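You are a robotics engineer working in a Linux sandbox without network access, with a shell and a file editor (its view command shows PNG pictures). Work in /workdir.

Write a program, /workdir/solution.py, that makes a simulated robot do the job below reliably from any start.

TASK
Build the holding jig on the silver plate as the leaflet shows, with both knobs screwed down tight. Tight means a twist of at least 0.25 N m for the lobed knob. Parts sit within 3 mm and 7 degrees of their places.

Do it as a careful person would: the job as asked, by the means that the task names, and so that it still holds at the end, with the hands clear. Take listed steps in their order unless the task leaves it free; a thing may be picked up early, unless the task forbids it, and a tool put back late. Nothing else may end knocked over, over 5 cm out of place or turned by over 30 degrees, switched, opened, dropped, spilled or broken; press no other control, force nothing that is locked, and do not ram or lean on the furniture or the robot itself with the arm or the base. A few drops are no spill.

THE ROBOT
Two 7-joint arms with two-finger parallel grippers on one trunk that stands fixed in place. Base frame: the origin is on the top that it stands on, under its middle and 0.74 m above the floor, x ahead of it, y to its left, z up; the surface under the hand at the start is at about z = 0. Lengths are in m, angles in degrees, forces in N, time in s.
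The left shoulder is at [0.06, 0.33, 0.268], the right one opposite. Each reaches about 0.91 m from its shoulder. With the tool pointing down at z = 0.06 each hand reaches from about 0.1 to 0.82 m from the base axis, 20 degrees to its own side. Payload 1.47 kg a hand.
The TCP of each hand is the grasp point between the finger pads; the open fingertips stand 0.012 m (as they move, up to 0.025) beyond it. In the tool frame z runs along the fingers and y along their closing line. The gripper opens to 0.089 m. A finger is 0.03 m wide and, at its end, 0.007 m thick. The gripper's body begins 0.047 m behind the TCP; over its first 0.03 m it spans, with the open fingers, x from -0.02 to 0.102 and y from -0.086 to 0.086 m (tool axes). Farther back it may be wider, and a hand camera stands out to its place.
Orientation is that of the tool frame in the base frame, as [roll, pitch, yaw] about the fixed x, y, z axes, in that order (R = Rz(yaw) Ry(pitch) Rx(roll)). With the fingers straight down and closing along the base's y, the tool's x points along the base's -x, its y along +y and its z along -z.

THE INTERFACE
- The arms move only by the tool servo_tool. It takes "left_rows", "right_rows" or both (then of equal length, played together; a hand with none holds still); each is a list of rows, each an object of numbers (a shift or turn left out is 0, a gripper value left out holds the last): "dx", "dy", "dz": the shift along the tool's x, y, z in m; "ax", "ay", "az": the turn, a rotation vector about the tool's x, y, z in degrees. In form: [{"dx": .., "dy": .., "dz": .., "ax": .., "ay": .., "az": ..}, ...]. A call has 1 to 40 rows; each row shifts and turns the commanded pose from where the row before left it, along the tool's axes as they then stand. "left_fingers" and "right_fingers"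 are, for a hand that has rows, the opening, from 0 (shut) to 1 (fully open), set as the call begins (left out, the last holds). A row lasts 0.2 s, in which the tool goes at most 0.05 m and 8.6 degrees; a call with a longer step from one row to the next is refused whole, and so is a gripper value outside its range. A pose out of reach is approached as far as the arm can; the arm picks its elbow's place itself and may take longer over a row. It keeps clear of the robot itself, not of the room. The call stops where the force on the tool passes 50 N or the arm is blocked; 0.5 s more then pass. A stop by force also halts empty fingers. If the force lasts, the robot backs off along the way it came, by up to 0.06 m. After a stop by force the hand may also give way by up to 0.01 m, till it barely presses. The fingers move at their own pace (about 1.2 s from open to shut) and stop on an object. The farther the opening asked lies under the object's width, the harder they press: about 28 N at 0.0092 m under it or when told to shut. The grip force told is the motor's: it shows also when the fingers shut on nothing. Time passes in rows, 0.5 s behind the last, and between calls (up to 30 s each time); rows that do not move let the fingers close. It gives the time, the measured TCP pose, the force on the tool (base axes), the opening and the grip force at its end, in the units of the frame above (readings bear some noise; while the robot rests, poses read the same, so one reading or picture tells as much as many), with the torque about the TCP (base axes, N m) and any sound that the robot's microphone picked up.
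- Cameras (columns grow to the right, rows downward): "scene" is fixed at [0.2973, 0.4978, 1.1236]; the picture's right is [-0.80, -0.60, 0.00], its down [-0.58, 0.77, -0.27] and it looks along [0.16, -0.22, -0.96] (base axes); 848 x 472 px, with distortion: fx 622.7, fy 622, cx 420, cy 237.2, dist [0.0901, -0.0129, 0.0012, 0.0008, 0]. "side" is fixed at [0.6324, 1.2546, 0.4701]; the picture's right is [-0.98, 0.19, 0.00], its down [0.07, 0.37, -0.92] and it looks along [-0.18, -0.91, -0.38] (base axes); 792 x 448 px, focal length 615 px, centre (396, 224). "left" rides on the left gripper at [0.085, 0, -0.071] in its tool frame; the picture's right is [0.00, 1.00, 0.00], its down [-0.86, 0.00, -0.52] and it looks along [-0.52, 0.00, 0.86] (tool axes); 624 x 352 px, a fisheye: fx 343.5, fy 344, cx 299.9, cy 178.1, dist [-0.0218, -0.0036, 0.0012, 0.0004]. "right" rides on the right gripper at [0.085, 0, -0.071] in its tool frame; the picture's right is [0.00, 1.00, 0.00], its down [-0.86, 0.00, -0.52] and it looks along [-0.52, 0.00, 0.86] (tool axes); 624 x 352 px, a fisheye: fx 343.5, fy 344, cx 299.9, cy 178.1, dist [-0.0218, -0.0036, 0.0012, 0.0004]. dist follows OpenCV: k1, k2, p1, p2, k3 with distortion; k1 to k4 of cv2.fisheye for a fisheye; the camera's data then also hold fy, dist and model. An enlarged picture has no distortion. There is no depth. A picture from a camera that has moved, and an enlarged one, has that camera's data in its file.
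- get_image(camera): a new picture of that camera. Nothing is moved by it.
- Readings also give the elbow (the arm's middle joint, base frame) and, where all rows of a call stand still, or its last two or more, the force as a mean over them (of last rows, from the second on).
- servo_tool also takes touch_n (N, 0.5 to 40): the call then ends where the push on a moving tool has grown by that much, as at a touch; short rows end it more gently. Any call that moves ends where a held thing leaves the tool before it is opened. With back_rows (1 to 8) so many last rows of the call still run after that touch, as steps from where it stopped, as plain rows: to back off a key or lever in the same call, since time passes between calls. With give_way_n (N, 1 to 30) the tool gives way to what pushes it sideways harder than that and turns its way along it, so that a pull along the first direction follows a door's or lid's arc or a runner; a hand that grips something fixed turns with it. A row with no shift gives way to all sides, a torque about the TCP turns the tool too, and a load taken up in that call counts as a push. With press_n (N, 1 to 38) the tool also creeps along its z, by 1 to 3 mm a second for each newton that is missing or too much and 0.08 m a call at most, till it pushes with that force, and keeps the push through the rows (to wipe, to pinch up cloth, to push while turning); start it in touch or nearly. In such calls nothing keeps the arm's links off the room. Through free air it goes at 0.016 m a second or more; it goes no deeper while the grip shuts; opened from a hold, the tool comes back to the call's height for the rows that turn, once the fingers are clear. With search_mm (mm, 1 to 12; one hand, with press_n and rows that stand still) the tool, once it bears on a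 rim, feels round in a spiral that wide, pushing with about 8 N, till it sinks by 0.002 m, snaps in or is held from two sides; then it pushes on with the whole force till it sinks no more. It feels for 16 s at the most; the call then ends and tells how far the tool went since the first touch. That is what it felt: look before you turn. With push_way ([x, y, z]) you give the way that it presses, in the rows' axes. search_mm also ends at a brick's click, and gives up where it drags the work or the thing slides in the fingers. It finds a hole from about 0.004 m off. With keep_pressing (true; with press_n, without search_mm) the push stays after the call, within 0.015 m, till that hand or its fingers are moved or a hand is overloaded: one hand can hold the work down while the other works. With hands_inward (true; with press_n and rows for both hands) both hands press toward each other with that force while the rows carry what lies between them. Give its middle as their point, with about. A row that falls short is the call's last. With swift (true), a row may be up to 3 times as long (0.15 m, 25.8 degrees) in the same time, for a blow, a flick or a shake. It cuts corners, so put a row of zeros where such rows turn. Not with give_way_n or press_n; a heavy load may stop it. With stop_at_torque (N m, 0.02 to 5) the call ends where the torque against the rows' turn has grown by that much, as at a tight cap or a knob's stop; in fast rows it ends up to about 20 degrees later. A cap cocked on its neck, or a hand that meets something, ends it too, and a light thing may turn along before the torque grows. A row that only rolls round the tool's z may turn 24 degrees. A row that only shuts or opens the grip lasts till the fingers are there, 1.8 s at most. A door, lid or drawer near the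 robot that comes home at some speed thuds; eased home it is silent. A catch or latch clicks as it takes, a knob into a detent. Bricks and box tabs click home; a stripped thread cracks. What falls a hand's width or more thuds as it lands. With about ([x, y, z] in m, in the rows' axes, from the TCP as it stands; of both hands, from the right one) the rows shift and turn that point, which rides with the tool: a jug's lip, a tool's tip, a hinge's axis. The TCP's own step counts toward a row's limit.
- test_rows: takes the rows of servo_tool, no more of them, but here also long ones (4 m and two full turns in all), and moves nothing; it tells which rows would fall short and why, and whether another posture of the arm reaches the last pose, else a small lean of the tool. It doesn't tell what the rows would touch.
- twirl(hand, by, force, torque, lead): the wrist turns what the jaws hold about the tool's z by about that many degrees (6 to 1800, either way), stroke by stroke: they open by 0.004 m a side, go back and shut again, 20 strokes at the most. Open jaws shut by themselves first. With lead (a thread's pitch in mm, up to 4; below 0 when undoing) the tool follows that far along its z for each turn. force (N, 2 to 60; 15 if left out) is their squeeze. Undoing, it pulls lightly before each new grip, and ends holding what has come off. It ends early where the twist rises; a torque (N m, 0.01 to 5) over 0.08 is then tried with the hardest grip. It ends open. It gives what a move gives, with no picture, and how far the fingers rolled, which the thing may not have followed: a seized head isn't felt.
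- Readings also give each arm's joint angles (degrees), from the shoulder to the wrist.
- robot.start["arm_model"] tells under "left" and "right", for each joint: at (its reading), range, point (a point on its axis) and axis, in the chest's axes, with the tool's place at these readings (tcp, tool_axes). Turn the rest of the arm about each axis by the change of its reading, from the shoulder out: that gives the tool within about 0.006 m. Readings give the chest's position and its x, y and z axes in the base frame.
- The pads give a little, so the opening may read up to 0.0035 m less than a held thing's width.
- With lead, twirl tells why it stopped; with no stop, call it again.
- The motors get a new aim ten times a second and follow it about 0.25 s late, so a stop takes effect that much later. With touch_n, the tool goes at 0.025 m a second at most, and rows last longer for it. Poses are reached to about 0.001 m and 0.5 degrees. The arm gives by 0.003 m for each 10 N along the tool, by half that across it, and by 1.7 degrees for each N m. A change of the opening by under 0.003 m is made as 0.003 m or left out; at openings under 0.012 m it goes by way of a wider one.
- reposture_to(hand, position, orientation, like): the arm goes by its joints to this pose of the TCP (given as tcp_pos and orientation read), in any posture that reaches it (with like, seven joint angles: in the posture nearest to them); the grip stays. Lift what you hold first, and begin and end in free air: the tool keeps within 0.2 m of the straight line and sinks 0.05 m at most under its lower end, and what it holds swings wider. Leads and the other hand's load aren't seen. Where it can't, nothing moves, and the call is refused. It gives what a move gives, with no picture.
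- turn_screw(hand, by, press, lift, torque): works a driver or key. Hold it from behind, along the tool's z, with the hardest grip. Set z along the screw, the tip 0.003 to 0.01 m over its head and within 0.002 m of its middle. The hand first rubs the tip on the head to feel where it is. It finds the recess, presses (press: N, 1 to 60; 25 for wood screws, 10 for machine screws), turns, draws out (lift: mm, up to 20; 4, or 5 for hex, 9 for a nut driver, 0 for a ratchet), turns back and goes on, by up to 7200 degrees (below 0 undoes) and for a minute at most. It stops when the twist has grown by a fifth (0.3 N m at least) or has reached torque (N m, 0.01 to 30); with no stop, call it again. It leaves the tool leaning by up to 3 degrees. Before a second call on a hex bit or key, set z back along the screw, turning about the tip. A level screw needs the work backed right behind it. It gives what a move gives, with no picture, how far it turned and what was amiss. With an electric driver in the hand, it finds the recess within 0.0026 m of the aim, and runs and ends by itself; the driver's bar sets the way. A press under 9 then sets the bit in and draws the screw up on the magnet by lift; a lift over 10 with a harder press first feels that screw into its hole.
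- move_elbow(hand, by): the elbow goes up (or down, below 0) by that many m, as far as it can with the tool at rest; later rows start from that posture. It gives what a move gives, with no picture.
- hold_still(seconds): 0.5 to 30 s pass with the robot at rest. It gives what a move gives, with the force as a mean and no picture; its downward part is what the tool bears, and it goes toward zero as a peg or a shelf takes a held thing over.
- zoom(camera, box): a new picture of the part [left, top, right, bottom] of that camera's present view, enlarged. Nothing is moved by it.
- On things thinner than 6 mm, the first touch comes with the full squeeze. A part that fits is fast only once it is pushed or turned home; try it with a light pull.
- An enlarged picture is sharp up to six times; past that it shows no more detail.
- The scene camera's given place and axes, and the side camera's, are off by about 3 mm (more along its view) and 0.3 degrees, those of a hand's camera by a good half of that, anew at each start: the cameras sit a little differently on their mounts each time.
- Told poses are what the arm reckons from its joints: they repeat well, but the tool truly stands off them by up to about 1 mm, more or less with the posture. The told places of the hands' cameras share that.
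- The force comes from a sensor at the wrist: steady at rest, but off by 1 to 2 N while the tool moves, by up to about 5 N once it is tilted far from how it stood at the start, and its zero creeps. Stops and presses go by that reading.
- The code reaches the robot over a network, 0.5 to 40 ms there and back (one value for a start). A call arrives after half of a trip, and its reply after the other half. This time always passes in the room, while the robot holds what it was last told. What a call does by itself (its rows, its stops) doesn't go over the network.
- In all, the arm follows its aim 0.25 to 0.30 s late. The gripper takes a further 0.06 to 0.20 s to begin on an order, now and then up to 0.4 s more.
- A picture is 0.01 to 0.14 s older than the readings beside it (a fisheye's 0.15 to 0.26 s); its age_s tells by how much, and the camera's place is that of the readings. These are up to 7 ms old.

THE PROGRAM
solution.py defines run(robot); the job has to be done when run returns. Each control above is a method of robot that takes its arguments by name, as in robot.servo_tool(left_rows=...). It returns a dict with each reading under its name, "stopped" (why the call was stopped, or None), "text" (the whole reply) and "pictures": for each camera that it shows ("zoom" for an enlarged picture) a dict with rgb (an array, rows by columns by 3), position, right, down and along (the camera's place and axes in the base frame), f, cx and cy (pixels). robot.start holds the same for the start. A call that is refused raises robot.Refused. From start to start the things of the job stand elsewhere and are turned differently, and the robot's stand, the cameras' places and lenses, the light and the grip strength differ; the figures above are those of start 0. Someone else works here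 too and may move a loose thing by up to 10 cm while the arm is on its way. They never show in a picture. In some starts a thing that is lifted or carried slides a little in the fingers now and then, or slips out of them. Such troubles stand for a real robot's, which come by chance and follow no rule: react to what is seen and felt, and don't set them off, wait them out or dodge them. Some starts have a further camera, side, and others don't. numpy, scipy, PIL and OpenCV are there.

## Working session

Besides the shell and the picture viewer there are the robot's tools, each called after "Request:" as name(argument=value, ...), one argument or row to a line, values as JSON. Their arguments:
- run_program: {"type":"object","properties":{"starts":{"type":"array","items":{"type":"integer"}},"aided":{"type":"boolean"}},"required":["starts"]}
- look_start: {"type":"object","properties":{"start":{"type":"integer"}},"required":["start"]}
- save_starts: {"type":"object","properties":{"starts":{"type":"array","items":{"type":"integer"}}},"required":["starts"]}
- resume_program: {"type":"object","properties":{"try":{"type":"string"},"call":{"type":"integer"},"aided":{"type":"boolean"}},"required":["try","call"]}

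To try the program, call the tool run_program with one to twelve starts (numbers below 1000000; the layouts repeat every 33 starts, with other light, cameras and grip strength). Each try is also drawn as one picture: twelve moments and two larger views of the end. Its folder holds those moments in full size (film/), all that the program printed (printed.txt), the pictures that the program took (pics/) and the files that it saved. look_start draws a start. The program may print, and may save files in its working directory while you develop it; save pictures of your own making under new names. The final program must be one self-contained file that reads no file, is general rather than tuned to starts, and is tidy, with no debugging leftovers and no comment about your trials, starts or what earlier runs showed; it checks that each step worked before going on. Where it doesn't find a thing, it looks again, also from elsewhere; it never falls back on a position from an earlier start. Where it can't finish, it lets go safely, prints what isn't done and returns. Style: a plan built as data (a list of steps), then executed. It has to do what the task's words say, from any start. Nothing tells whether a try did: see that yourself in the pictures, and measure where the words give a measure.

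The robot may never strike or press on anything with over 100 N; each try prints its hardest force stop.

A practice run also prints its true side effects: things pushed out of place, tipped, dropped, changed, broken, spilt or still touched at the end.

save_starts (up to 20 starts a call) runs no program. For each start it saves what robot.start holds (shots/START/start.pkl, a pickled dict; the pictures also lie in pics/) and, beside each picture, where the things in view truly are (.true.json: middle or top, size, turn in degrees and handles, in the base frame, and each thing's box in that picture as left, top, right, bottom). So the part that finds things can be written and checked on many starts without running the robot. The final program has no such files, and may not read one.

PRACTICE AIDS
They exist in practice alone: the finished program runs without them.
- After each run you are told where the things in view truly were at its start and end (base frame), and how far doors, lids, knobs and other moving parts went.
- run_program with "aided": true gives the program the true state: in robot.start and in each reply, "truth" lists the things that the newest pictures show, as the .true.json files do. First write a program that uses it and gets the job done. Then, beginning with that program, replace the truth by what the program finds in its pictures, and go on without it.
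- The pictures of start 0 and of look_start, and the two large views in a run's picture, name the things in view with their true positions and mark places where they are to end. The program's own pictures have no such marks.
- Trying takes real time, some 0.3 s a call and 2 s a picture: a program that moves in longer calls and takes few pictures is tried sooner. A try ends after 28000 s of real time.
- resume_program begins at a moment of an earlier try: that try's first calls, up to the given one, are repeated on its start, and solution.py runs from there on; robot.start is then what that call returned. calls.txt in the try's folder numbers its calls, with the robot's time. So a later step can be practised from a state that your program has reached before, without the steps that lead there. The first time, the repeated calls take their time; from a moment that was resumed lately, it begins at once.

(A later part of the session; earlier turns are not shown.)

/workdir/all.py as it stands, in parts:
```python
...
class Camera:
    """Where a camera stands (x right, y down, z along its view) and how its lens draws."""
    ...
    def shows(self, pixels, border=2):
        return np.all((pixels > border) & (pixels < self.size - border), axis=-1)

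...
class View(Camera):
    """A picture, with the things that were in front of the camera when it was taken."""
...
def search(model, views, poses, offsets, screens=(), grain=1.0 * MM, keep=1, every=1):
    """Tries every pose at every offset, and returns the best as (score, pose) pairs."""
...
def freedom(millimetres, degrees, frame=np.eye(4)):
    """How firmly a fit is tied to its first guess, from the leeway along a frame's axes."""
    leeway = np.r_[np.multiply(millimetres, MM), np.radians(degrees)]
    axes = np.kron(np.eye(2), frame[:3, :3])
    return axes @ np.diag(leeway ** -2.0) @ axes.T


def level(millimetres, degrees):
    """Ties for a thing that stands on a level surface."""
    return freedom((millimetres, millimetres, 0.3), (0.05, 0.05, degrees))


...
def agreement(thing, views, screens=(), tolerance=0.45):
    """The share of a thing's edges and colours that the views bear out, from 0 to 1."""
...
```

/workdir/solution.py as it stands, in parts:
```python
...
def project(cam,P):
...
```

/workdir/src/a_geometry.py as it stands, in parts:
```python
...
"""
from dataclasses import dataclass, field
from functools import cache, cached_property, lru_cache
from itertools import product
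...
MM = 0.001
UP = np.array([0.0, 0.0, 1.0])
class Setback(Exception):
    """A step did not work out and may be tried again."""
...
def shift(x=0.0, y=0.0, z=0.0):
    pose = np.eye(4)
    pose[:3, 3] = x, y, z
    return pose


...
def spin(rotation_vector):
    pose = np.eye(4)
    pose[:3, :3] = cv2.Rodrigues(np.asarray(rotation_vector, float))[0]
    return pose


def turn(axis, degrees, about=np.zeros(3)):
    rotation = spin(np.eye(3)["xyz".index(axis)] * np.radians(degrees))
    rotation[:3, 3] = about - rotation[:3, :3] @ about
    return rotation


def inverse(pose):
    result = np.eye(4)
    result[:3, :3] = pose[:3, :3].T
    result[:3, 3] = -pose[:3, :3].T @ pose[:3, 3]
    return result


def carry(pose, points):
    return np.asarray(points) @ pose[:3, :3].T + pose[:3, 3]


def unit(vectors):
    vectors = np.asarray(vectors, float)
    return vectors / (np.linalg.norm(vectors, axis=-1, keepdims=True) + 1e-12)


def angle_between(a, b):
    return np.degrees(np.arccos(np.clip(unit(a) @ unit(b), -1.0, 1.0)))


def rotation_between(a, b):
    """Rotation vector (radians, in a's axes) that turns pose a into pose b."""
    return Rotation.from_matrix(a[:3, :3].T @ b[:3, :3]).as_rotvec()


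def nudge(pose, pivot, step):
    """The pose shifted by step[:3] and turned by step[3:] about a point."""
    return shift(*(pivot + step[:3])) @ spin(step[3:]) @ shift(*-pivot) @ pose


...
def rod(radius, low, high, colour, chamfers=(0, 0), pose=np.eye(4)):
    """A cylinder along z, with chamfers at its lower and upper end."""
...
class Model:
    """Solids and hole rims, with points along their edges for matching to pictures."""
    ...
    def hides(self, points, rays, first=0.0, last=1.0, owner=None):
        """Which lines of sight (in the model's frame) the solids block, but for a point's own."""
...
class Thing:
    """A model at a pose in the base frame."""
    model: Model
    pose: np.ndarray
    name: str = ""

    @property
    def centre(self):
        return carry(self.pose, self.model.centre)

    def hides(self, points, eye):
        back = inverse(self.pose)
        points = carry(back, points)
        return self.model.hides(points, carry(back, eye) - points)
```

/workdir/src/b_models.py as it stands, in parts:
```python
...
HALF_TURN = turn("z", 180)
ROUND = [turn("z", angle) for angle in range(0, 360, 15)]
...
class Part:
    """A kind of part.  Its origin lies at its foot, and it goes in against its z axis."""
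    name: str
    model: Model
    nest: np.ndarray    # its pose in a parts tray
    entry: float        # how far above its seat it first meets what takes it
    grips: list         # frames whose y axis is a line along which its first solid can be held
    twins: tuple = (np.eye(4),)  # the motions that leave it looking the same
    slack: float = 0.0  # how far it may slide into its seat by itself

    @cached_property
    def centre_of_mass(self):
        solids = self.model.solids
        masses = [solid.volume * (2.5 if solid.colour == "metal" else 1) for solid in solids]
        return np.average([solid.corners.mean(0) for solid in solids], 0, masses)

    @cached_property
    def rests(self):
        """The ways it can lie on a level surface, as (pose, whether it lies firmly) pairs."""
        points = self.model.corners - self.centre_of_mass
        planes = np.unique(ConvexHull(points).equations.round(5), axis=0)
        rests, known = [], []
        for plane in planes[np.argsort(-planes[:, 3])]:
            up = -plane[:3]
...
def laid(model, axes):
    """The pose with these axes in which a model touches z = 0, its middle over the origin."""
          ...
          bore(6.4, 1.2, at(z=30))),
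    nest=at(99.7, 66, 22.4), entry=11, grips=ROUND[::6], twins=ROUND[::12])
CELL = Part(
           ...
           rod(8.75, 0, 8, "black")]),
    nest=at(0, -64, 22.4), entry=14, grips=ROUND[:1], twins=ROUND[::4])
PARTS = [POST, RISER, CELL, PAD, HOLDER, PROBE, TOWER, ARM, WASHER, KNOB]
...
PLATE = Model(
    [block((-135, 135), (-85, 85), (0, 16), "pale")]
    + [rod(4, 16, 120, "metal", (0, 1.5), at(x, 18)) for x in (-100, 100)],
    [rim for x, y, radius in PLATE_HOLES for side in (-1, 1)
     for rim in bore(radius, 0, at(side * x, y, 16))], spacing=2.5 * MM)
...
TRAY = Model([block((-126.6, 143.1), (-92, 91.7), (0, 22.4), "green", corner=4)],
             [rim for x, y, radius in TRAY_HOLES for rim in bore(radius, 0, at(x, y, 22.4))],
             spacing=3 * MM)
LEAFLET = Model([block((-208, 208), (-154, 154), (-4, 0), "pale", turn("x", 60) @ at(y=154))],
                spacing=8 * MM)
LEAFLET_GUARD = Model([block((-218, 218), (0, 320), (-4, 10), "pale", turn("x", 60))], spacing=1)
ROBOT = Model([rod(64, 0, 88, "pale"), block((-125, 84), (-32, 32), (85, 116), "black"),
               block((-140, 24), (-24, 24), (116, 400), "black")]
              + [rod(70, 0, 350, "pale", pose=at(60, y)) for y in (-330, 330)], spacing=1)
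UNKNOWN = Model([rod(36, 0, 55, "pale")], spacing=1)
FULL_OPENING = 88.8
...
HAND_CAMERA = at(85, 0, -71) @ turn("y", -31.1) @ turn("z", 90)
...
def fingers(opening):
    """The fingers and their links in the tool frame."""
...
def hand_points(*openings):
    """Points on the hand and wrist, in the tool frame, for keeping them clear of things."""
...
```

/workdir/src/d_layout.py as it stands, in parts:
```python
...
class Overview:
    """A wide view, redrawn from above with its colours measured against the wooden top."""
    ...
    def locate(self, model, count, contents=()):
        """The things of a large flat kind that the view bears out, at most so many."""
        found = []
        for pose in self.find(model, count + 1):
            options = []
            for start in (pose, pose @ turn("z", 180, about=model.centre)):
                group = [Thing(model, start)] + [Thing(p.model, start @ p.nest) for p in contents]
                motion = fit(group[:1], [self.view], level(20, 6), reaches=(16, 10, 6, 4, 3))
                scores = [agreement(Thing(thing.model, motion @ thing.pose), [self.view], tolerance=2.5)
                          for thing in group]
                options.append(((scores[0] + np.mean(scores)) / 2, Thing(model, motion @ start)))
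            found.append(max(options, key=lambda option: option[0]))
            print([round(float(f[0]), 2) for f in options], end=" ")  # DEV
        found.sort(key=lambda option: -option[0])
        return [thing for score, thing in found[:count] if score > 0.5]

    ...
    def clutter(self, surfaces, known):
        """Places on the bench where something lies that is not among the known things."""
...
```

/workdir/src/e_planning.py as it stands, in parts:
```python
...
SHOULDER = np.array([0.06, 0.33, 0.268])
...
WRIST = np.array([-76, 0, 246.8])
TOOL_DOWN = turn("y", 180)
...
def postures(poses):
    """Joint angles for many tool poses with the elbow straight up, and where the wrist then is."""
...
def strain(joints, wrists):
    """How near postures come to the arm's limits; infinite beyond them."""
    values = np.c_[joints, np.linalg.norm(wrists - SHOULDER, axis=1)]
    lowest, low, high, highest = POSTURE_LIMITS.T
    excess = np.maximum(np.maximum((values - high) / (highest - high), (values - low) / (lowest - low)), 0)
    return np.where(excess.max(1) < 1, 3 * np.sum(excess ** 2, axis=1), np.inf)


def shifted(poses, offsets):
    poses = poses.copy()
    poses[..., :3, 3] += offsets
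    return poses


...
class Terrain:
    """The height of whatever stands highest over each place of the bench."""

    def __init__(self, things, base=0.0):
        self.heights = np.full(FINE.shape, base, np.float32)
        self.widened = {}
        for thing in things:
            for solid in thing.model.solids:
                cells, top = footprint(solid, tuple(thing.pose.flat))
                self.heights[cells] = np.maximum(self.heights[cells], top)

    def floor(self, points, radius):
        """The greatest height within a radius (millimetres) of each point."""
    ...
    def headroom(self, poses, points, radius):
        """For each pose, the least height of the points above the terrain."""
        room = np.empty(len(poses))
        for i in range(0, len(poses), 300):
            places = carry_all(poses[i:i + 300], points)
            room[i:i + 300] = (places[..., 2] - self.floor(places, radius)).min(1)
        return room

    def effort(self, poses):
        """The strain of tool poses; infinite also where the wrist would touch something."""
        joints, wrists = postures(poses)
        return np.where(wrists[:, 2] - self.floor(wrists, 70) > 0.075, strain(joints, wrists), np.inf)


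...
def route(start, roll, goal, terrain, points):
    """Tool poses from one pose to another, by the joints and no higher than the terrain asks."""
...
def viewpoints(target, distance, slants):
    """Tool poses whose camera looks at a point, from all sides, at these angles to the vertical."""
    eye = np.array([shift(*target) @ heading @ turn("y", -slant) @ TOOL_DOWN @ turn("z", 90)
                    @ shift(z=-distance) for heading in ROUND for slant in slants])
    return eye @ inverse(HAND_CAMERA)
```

```bash
cd /workdir && python - <<'EOF'
import re
s=open('src/a_geometry.py').read()
s=s.replace('''    """A model at a pose in the base frame."""
    model: Model
    pose: np.ndarray
    name: str = ""
''','''    """A model at a pose in the base frame; for a part of the jig, also its kind."""
    model: Model
    pose: np.ndarray
    part: "Part" = None
''')
s=s.replace('''        return self.model.hides(points, carry(back, eye) - points)
''','''        return self.model.hides(points, carry(back, eye) - points)

    def holds(self, points, depth):
        """Which points lie at least so deep within the thing."""
        points = carry(inverse(self.pose), points)
        return np.any([(points @ solid.planes[:, :3].T + solid.planes[:, 3]).max(1) < -depth
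                       for solid in self.model.solids], axis=0)
''')
s=s.replace('''def nudge(pose''','''def apart(a, b):
    """The distance (millimetres) and the angle (degrees) between two poses."""
    return (np.linalg.norm(a[:3, 3] - b[:3, 3]) / MM,
            np.degrees(np.linalg.norm(rotation_between(a, b))))


def blend(a, b, share):
    return shift(*share * (b[:3, 3] - a[:3, 3])) @ a @ spin(share * rotation_between(a, b))


def nudge(pose''')
open('src/a_geometry.py','w').write(s.rstrip()+'\n')
s=open('src/b_models.py').read()
s=s.replace('''    slack: float = 0.0  # how far it may slide into its seat by itself

''','''    slack: float = 0.0  # how far it may slide into its seat by itself
    lookalikes: tuple = ()  # the motions that leave it looking nearly the same
    pitch: float = 0.0  # of its thread, if it is screwed on

    def at(self, pose):
        return Thing(self.model, pose, self)

''')
s=s.replace("grips=ROUND[::6], twins=ROUND[::12])","grips=ROUND[::6], twins=ROUND[::12],\n    lookalikes=ROUND[6:7])")
s=s.replace("twins=ROUND[::4])","twins=ROUND[::4], pitch=1.25)")
open('src/b_models.py','w').write(s)
s=open('src/d_layout.py').read()
s=s.replace("[Thing(p.model, start @ p.nest) for p in contents]","[part.at(start @ part.nest) for part in contents]")
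s=s.replace("if score > 0.5]","if score > 0.38]")
s=s.replace('''            print([round(float(f[0]), 2) for f in options], end=" ")  # DEV\n''','''            note("locate", [round(float(f[0]), 2) for f in options])  # DEV\n''')
open('src/d_layout.py','w').write(s)
EOF
cat > src/f_arm.py <<'EOF'


# ---------------------------------------------------------------------------------------------
# Driving an arm and its camera
# ---------------------------------------------------------------------------------------------

STILL = {}


def rows_along(path, stride=45 * MM):
    """Rows that lead through a list of tool poses, with a pause at each sharp corner."""
    steps = np.diff([pose[:3, 3] for pose in path], axis=0)
    lengths = np.linalg.norm(steps, axis=1)
    angles = np.array([apart(a, b)[1] for a, b in zip(path, path[1:])])
    marks = np.r_[0, np.cumsum(np.maximum(lengths / stride, angles / 8) + 1e-6)]
    corners = [i for i in range(1, len(steps)) if min(lengths[i - 1:i + 1]) > 2 * MM
               and angle_between(steps[i - 1], steps[i]) > 60]
    rows = []
    for first, last in zip([0] + corners, corners + [len(steps)]):
        count = int(marks[last] - marks[first]) + 1
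        places = np.interp(np.linspace(marks[first], marks[last], count + 1), marks, range(len(path)))
        index = np.minimum(places.astype(int), len(steps) - 1)
        poses = [blend(path[i], path[i + 1], place - i) for i, place in zip(index, places)]
        for a, b in zip(poses, poses[1:]):
            change = np.r_[(inverse(a) @ b)[:3, 3], np.degrees(rotation_between(a, b))]
            rows.append(dict(zip(("dx", "dy", "dz", "ax", "ay", "az"), change.tolist())))
        rows.append(STILL)
    return rows


class Hand:
    """One arm with its gripper and camera."""

    def __init__(self, robot, side):
        self.robot, self.side = robot, side
        self.reading = robot.start
        self.lens = None
        self.mount_error = np.eye(4)

    def read(self, name):
        return np.array(self.reading[f"{self.side}_{name}"])

    @property
    def pose(self):
        rotation = Rotation.from_euler("xyz", self.read("orientation"), degrees=True)
        return shift(*self.read("tcp_pos")) @ spin(rotation.as_rotvec())

    @property
    def gap(self):
        return float(self.read("finger_gap")) / MM

    def call(self, control, **arguments):
        """Uses one of the robot's controls; returns why it was stopped, if it was."""
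        try:
            self.reading = getattr(self.robot, control)(**arguments)
        except self.robot.Refused as refusal:
            raise Setback(f"the robot refused: {refusal}") from refusal
        return self.reading["stopped"]

    def servo(self, rows, opening=None, **options):
        if opening is not None:
            options[f"{self.side}_fingers"] = float(np.clip(opening / FULL_OPENING, 0, 1))
        for first in range(0, len(rows), 40):
            stopped = self.call("servo_tool", **{f"{self.side}_rows": rows[first:first + 40]}, **options)
            if stopped:
                return stopped
        return None

    def follow(self, path, opening=None, stride=45 * MM):
        """Moves through free air along a list of poses."""
        stopped = self.servo(rows_along([self.pose, *path], stride), opening)
        if stopped:
            raise Setback(f"the move was {stopped}")
        distance, angle = apart(self.pose, path[-1])
        if distance > 4 or angle > 2.5:
            raise Setback("the arm fell short of its goal")

    def feel(self, goal, force, stride=5 * MM):
        """Moves slowly to a pose, but stops at a touch; tells whether there was one."""
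        return bool(self.servo(rows_along([self.pose, goal], stride)[:-1], touch_n=force))

    def press(self, direction, force, rows=2, **options):
        """Pushes with a steady force in a direction of the base frame."""
        way = (self.pose[:3, :3].T @ direction).tolist()
        return self.servo([STILL] * rows, press_n=force, push_way=way, **options)

    def set_fingers(self, opening):
        self.servo([STILL] * 2, opening)

    def view(self, picture):
        tool = self.pose
        pose = tool @ self.mount_error @ inverse(tool) @ Camera(picture).pose
        return View(picture, pose, [Thing(fingers(round(self.gap)), tool)])

    def look(self, points=None):
        """A view from the hand's camera: all of it, or enlarged about some points."""
        if points is None or self.lens is None:
            self.lens = self.robot.get_image(camera=self.side)["pictures"][self.side]
            if points is None:
                return self.view(self.lens)
        camera = Camera(self.lens, self.pose @ self.mount_error @ HAND_CAMERA)
        pixels = np.clip(camera.project(points), 0, camera.size)
        side = np.clip(np.ptp(pixels, axis=0).max(), camera.size[0] / 6, camera.size[1] - 1)
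        corner = np.clip((pixels.min(0) + pixels.max(0) - side) / 2, 0, camera.size - side)
        box = [int(value) for value in (*corner, *(corner.astype(int) + int(side)))]
        return self.view(self.robot.zoom(camera=self.side, box=box)["pictures"]["zoom"])

    def arm(self):
        """A rough model of the whole arm as it stands."""
        tool = self.pose
        joints = [SHOULDER, self.read("elbow"), carry(tool, WRIST * (0, 0, -MM)), tool[:3, 3]]
        limbs = []
        for a, b in zip(joints, joints[1:]):
            pose = shift(*a) @ spin(Rotation.align_vectors([b - a], [UP])[0].as_rotvec())
            limbs.append(rod(105, -60, np.linalg.norm(b - a) / MM + 60, "pale", pose=pose))
        return Thing(Model(limbs, spacing=1), np.eye(4))
EOF
cat > src/g_bench.py <<'EOF'


# ---------------------------------------------------------------------------------------------
# Finding out what lies where
# ---------------------------------------------------------------------------------------------

PARKED = shift(*SHOULDER[:2]) @ turn("z", 100) @ shift(0.52, 0, 0.35) @ HALF_TURN @ TOOL_DOWN
BALL = np.vstack([np.eye(3), -np.eye(3)])


def offsets_within(radius, spacing, axes=np.eye(3)[:2]):
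    """A grid of offsets in a plane; sizes are in millimetres."""
    steps = np.arange(-round(radius / spacing), round(radius / spacing) + 1) * spacing
    grid = np.array([pair for pair in product(steps, steps) if np.hypot(*pair) <= radius])
    return grid * MM @ axes


def refine(thing, views, screens, ties, reaches=(2.5, 1.5, 1.0, 0.7, 0.5)):
    """Fits a part to the views; returns how well they bear it out, and the part as fitted."""
    pose = fit([thing], views, ties, screens, reaches) @ thing.pose
    options = [thing.part.at(pose @ motion) for motion in (np.eye(4), *thing.part.lookalikes)]
    return max(((agreement(option, views, screens), option) for option in options),
               key=lambda option: option[0])


@cache
def attitudes(part, at_rest):
    """A part's poses over the origin: its rests at all headings, or else every orientation."""
    if at_rest:
        poses = [heading @ rest for rest, _ in part.rests for heading in ROUND]
    else:
        poses = [laid(part.model, axes) for axes in Rotation.random(6000, 0).as_matrix()]
    kept, twins = [], np.array(part.twins)[:, :3, :3]
    seen = np.zeros((0, 9))
    for pose in poses:
        if np.all(seen @ pose[:3, :3].ravel() < 1 + 2 * np.cos(np.radians(10 if at_rest else 18))):
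            kept.append(pose)
            seen = np.vstack([seen, (pose[:3, :3] @ twins).reshape(-1, 9)])
    return np.array(kept)


def recognise(part, views, site, floors, screens, at_rest):
    """The best guesses at where a part lies about a site, as (agreement, thing) pairs."""
    def poses_over(place):
        return np.vstack([shifted(attitudes(part, at_rest), (*place[:2], floor)) for floor in floors])

    rough = search(part.model, views, poses_over(site), offsets_within(45, 2.5), screens,
                   grain=2.5 * MM, keep=25, every=4)
    ties = level(3, 8) if at_rest else freedom((3, 3, 3), (10, 10, 10))
    guesses = []
    for _, pose in rough:
        guesses += search(part.model, views, [pose], offsets_within(6, 1), screens, 1.2 * MM, every=2)
    guesses.sort(key=lambda guess: -guess[0])
    fitted = [refine(part.at(pose), views, screens, ties, (4, 3, 2, 1.5, 1))[1] for _, pose in guesses[:5]]
    return [refine(thing, views, screens, freedom((2, 2, 1), (2, 2, 4))) for thing in fitted]


class Bench:
    """What is known of the things on the bench, and the looking that finds it out."""

    def __init__(self, robot, needed):
        self.robot = robot
        self.hand = Hand(robot, "left")
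        self.needed = list(needed)
        self.plate = self.overview = None
        self.trays, self.leaflets = [], []
        self.stock = []      # parts that lie ready
        self.built = []      # (part, seat) pairs
        self.strangers = []  # what lies about and has not been recognised
        self.shunned = []    # tool poses at which something went wrong

    @property
    def jig(self):
        return [self.plate] + [part.at(self.plate.pose @ seat) for part, seat in self.built]

    @property
    def missing(self):
        known = [thing.part for thing in self.stock] + [part for part, _ in self.built]
        return [part for part in PARTS if known.count(part) < self.needed.count(part)]

    def things_near(self, point, radius=0.1):
        return [thing for thing in self.jig + self.trays + self.stock
                if np.linalg.norm(thing.centre - point) < radius + thing.model.radius]

    def terrain(self, without=None):
        if self.plate is None:
            return Terrain([Thing(ROBOT, np.eye(4))], base=0.15)
        things = self.jig + self.trays + self.stock + self.strangers + [Thing(ROBOT, np.eye(4))]
        things += [Thing(LEAFLET_GUARD, leaflet.pose) for leaflet in self.leaflets]
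        return Terrain([thing for thing in things if thing is not without], shunned=self.shunned)

    def travel(self, goal, opening=None, load=np.zeros((0, 3))):
        """Takes the tool, with the points of its load, over everything to a pose."""
        hand = self.hand
        points = np.vstack([hand_points(round(max(hand.gap, opening or 0)))[::3], load])
        try:
            hand.follow(route(hand.pose, hand.read("joint angles")[6], goal, self.terrain(), points), opening)
        except Setback:
            self.shunned.append(goal)
            raise

    def park(self):
        self.travel(PARKED, FULL_OPENING)

    def view_of(self, target, radius, distances, slants, others=()):
        """Goes where the camera sees a place well, and otherwise than other views, and looks."""
        tools = np.vstack([viewpoints(target, distance, slants) for distance in distances])
        eyes = (tools @ HAND_CAMERA)[:, :3, 3]
        sights = unit(eyes - target)
        for _ in range(4):
            terrain = self.terrain()
            costs = terrain.effort(tools) + 8 * np.linalg.norm(eyes - target, axis=1) + 3 * sights[:, 2]
            costs += np.abs(postures(tools)[0] - self.hand.read("joint angles")).max(1) / 100
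            costs[terrain.headroom(tools, hand_points(89)[::3], 20) < 0.02] = np.inf
            for thing, corner in product(self.things_near(target), 12 * MM * BALL[[0, 1, 3, 4]]):
                costs += thing.hides(np.tile(target + corner, (len(eyes), 1)), eyes)
            for other in others:
                costs += 5 * (sights[:, :2] @ unit((other.eye - target)[:2])) ** 2
            if np.isinf(costs.min()):
                break
            with suppress(Setback):
                self.travel(tools[costs.argmin()], FULL_OPENING)
                return self.hand.look(target + radius * BALL)
        raise Setback("the camera cannot be brought to see the place")

    def overviews(self):
        """Wide views of the bench: first from the scene camera, then from the hand."""
        self.park()
        picture = self.robot.get_image(camera="scene")["pictures"]["scene"]
        yield Overview(View(picture, screens=[self.hand.arm(), Thing(ROBOT, np.eye(4))]))
        for bearing in (40, 0, -40):
            self.travel(shift(*SHOULDER[:2]) @ turn("z", bearing) @ shift(0.42, 0, 0.4)
                        @ HALF_TURN @ turn("y", 25) @ TOOL_DOWN)
            view = self.hand.look()
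            view.screens.append(Thing(ROBOT, np.eye(4)))
            yield Overview(view)

    def survey(self):
        """Looks over the bench until the plate and all the parts that are needed are found."""
        for overview in self.overviews():
            self.overview = self.overview or overview
            self.leaflets = self.leaflets or overview.locate(LEAFLET, 1)
            plates, trays = overview.locate(PLATE, 1), overview.locate(TRAY, 2, PARTS)
            if self.plate is None and not plates:
                continue
            new_plate = self.plate is None
            self.plate = self.plate or plates[0]
            new_trays = [tray for tray in trays
                         if all(apart(tray.pose, known.pose)[0] > 150 for known in self.trays)]
            self.trays += new_trays
            nested = [part.at(tray.pose @ part.nest) for tray in new_trays for part in PARTS]
            self.strangers = nested + [Thing(UNKNOWN, shift(*site)) for site in self.sites(overview, nested)]
            if new_plate:
                self.calibrate()
            for tray in new_trays:
                self.check_nests(tray)
            self.strangers = [Thing(UNKNOWN, shift(*site)) for site in self.sites(overview)]
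            for stranger in list(self.strangers):
                if self.missing:
                    with suppress(Setback):
                        self.examine(stranger.pose[:3, 3])
            if not self.missing:
                return
        if self.plate is None:
            raise Setback("the silver plate was not found")

    def sites(self, overview, more=()):
        known = self.jig[1:] + self.stock + self.leaflets + list(more)
        return overview.clutter([self.plate] + self.trays, known)

    def calibrate(self):
        """Finds the plate and how the camera sits, from views with the wrist rolled round."""
        plate, hand = self.plate, self.hand
        place = plate.pose[:3, 3]
        bearing = np.degrees(np.arctan2(*(place - SHOULDER)[1::-1]))
        marks, sightings = PLATE.points[::40], []
        pose = plate.pose
        for roll in (-130, -45, 45, 130):
            self.travel(shift(*place[:2], 0.17) @ turn("z", bearing + 180 + roll) @ TOOL_DOWN, FULL_OPENING)
            view, tool = hand.look(carry(pose, PLATE.corners)), hand.pose
            guess = search(PLATE, [view], [pose @ turn("z", angle) for angle in (-2, 0, 2)],
                           offsets_within(18, 1.5), grain=1.5 * MM)[0][1]
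            pose = fit([Thing(PLATE, guess)], [view], freedom((4, 4, 4), (0.3, 0.3, 2)),
                       reaches=(5, 3, 2, 1.5, 1, 0.7, 0.5)) @ guess
            note("calibrate", roll, agreement(Thing(PLATE, pose), [view]))  # DEV
            if agreement(Thing(PLATE, pose), [view]) > 0.45:
                pixels = view.project(carry(pose, marks))
                sightings.append((view, tool, pixels, view.shows(pixels)))
            pose = flattened(pose)
        if len(sightings) < 3:
            self.plate = None
            raise Setback("the plate is not where it seemed to be")

        def misfit(values):
            error = nudge(np.eye(4), HAND_CAMERA[:3, 3], values[:6])
            points = carry(nudge(pose, place, values[6:]), marks)
            misses = [(view.project(carry(tool @ inverse(error) @ inverse(tool), points)) - pixels)[shown]
                      * 5 / shown.sum() ** 0.5 for view, tool, pixels, shown in sightings]
            return np.r_[np.vstack(misses).ravel(), values / leeway]

        leeway = np.r_[[2 * MM] * 3, [0.004] * 3, 0.01, 0.01, 0.2 * MM, 0.001, 0.001, 0.05]
        values = least_squares(misfit, np.zeros(12), x_scale=leeway).x
        hand.mount_error = nudge(np.eye(4), HAND_CAMERA[:3, 3], values[:6])
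        plate.pose = flattened(nudge(pose, place, values[6:]))
        note("mount", values[:3] / MM, np.degrees(values[3:6]), "rest", np.std(misfit(values)), plate)  # DEV

    def check_nests(self, tray):
        """Finds a tray exactly, and adds the parts in its nests to the stock."""
        view = self.view_of(tray.centre + 0.02 * UP, 0.17, (0.32, 0.38), (15, 30))
        turned = [tray.pose @ turn("z", angle) for angle in (-2, 0, 2)]
        tray.pose = search(TRAY, [view], turned, offsets_within(18, 1.5), grain=1.5 * MM)[0][1]
        tray.pose = fit([tray], [view], level(4, 2), reaches=(5, 3, 2, 1.5, 1)) @ tray.pose
        nested = [part.at(tray.pose @ part.nest) for part in PARTS]
        for thing in nested:
            screens = [tray] + [other for other in nested if other is not thing and other.part.entry > 15]
            score, thing = refine(thing, [view], screens, level(1, 1), (2, 1.5, 1))
            note("nest", thing, score)  # DEV
            if score > 0.4 and thing.part in self.missing:
                self.stock.append(thing)

    def examine(self, site, hints=()):
        """Looks closely at a place, and adds the missing parts that lie there to the stock."""
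        views, target = [], site + 0.018 * UP
        for _ in range(2):
            views.append(self.view_of(target, 0.07, (0.21, 0.25, 0.3), (25, 38, 50), views))
        found = self.identify(site, views, hints)
        self.strangers = [stranger for stranger in self.strangers
                          if all(np.linalg.norm((stranger.centre - thing.centre)[:2]) > 0.035 for thing in found)]
        return found

    def identify(self, site, views, hints):
        surfaces = Terrain([self.plate] + self.trays)
        floors = {round(float(height), 4) for height in surfaces.floor(site + offsets_within(30, 15), 0)
                  if height < 0.03}
        found = []
        for at_rest in (True, True, False):
            screens = self.things_near(site)
            guesses = [refine(hint, views, screens, freedom((3, 3, 1), (2, 2, 4))) for hint in hints
                       if hint.part in self.missing]
            for part in self.missing:
                guesses += recognise(part, views, site, floors, screens, at_rest)
            guesses = [guess for guess in guesses if self.is_plausible(guess[1], screens)]
            score, thing = max(guesses, key=lambda guess: guess[0], default=(0, None))
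            note("identify", at_rest, thing, score)  # DEV
            if score > (0.6 if at_rest else 0.5):
                self.stock.append(thing)
                found.append(thing)
        return found

    @staticmethod
    def is_plausible(thing, neighbours):
        points = carry(thing.pose, thing.model.skin)
        return (points[:, 2].min() > -2.5 * MM
                and all(other.holds(points, 2 * MM).mean() < 0.2 for other in neighbours))
EOF
python - <<'EOF'
s=open('/workdir/src/a_geometry.py').read()
s=s.replace('from dataclasses import dataclass, field\n','from contextlib import suppress\nfrom dataclasses import dataclass\n')
s=s.replace('''def nudge(pose''','''def flattened(pose):
    """A pose set level on the bench."""
    return shift(*pose[:2, 3]) @ turn("z", np.degrees(np.arctan2(pose[1, 0], pose[0, 0])))


def nudge(pose''')
open('/workdir/src/a_geometry.py','w').write(s)
s=open('/workdir/src/e_planning.py').read()
s=s.replace('''    def __init__(self, things, base=0.0):
''','''    def __init__(self, things, base=0.0, shunned=()):
        self.shunned = shunned
''')
s=s.replace('''        return np.where(wrists[:, 2] - self.floor(wrists, 70) > 0.075, strain(joints, wrists), np.inf)
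''','''        costs = np.where(wrists[:, 2] - self.floor(wrists, 70) > 0.075, strain(joints, wrists), np.inf)
        for pose in self.shunned:
            distances = np.linalg.norm(poses[:, :3, 3] - pose[:3, 3], axis=1)
            turns = np.linalg.norm(poses[:, :3, :3] - pose[:3, :3], axis=(1, 2))
            costs += 4 * np.exp(-(distances / 0.08) ** 2 - (turns / 0.7) ** 2)
        return costs
''')
open('/workdir/src/e_planning.py','w').write(s)
EOF
cat > build.py <<'EOF'
# python build.py [final] | [dev script]
import glob,sys
src=''.join(open(f).read() for f in sorted(glob.glob('/workdir/src/*.py')))
if sys.argv[1:]==['final']:
    src=''.join(l for l in src.splitlines(True) if not l.rstrip().endswith('# DEV'))
else:
    src+=open('/workdir/devtail.py').read()
    for a in sys.argv[1:]: src+='\n'+(open(a).read() if a.endswith('.py') else a)+'\n'
open('/workdir/solution.py','w').write(src)
compile(src,'solution.py','exec');print(len(src.splitlines()),'lines')
EOF
cat > devtail.py <<'EOF'

# ---- dev instrumentation ----
import pickle as _pickle, time as _time
_LOG=[];_ST={'robot':None,'t':0,'views':[],'quiet':False}
def _fmt(x):
    if isinstance(x,Thing):
        p=x.pose;return '%s[%s y%.1f t%.1f]'%(x.part.name if x.part else 'thing',' '.join('%.1f'%v for v in x.centre/MM),np.degrees(np.arctan2(p[1,0],p[0,0])),angle_between(p[:3,2],UP))
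    if isinstance(x,(float,np.floating)): return '%.2f'%x
    if isinstance(x,np.ndarray): return '('+' '.join('%.2f'%v for v in x.ravel())+')'
    if isinstance(x,tuple): return '('+' '.join(map(_fmt,x))+')'
    return str(x)
def note(*a):
    line='%.0f #%d '%(_ST['t'],len(_ST['views'])-1)+' '.join(map(_fmt,a))
    if _ST['robot'] is None:
        if not _ST['quiet']: print(line)
    else:
        with open('log.txt','a') as f: f.write(line+'\n')
def _pack(th): return (th.part.name if th.part else {PLATE:'plate',TRAY:'tray',LEAFLET:'leaflet'}.get(th.model,'unknown'),th.pose)
def _unpack(x):
    n,p=x
    for q in PARTS:
        if q.name==n: return q.at(p)
    return Thing({'plate':PLATE,'tray':TRAY,'leaflet':LEAFLET,'unknown':UNKNOWN}[n],p)
_call=Hand.call
def _call2(self,control,**a):
    t=_ST['t'];r=_call(self,control,**a);_ST['t']=self.reading['t']
    if _ST['robot'] is not None:
        with open('moves.txt','a') as f:
            o={k:(len(v) if k.endswith('rows') else np.round(v,2).tolist() if not isinstance(v,str) else v) for k,v in a.items()}
            f.write('%.1f %s %s -> %s F%s M%s gap%.1f q%s %s\n'%(_ST['t'],control,o,self.read('tcp_pos').tolist(),self.read('force').tolist(),self.read('moment').tolist(),self.gap,self.read('joint angles').round().astype(int).tolist(),(self.reading['text'][:400].replace('\n',' | ') if control!='servo_tool' or 'search_mm' in a else r or '')))
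    return r
Hand.call=_call2
_view=Hand.view
def _view2(self,picture):
    v=_view(self,picture);b=_ST.get('bench')
    rec=dict(picture={k:x for k,x in picture.items()},pose=v.pose,tool=self.pose,gap=self.gap,t=_ST['t'],things=[_pack(x) for x in (b.jig+b.trays+b.stock if b and b.plate else [])],truth=_ST.get('truth'))
    _ST['views'].append(1)
    if _ST['robot'] is not None:
        rec['picture']['rgb']=cv2.imencode('.png',picture['rgb'])[1]
        with open('views.pkl','ab') as f: _pickle.dump(rec,f)
    return v
Hand.view=_view2
class _Spy:
    def __init__(s,r): s._r=r;s.start=r.start;s.Refused=r.Refused
    def __getattr__(s,n):
        def f(**a):
            r=getattr(s._r,n)(**a);_ST['truth']=r.get('truth');return r
        return f
_binit=Bench.__init__
def _binit2(self,robot,*a):
    _ST['robot']=robot;_ST['bench']=self;_binit(self,_Spy(robot),*a)
Bench.__init__=_binit2
def load_views(path):
    out=[]
    with open(path+'/views.pkl','rb') as f:
        while True:
            try: r=_pickle.load(f)
            except EOFError: break
            r['picture']['rgb']=cv2.imdecode(r['picture']['rgb'],1)
            v=View(r['picture'],r['pose'],[Thing(fingers(round(r['gap'])),r['tool'])]);v.tool=r['tool'];v.things=[_unpack(x) for x in r['things']];v.t=r['t'];v.truth=r['truth'];v.gap=r['gap']
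            out.append(v)
    return out
EOF
cat > x_survey.py <<'EOF'
def run(robot):
    b=Bench(robot,PARTS*2)
    right=Hand(robot,'right');p=right.pose
    up=shift(*p[:2,3],0.36)@TOOL_DOWN
    right.follow([up,shift(0.25,-0.3,0.36)@TOOL_DOWN])
    b.hand.reading=right.reading
    _id=Bench.identify
    def ident(self,site,views,hints):
        note('site',site/MM);return []
    Bench.identify=ident
    class Done(Exception): pass
    ov=Bench.overviews
    def one(self):
        yield next(ov(self))
    Bench.overviews=one
    b.survey()
    print(len(b.stock),len(b.strangers),_ST['t'])
EOF
python build.py x_survey.py && python -c "import solution"
```

```text
1564 lines
```

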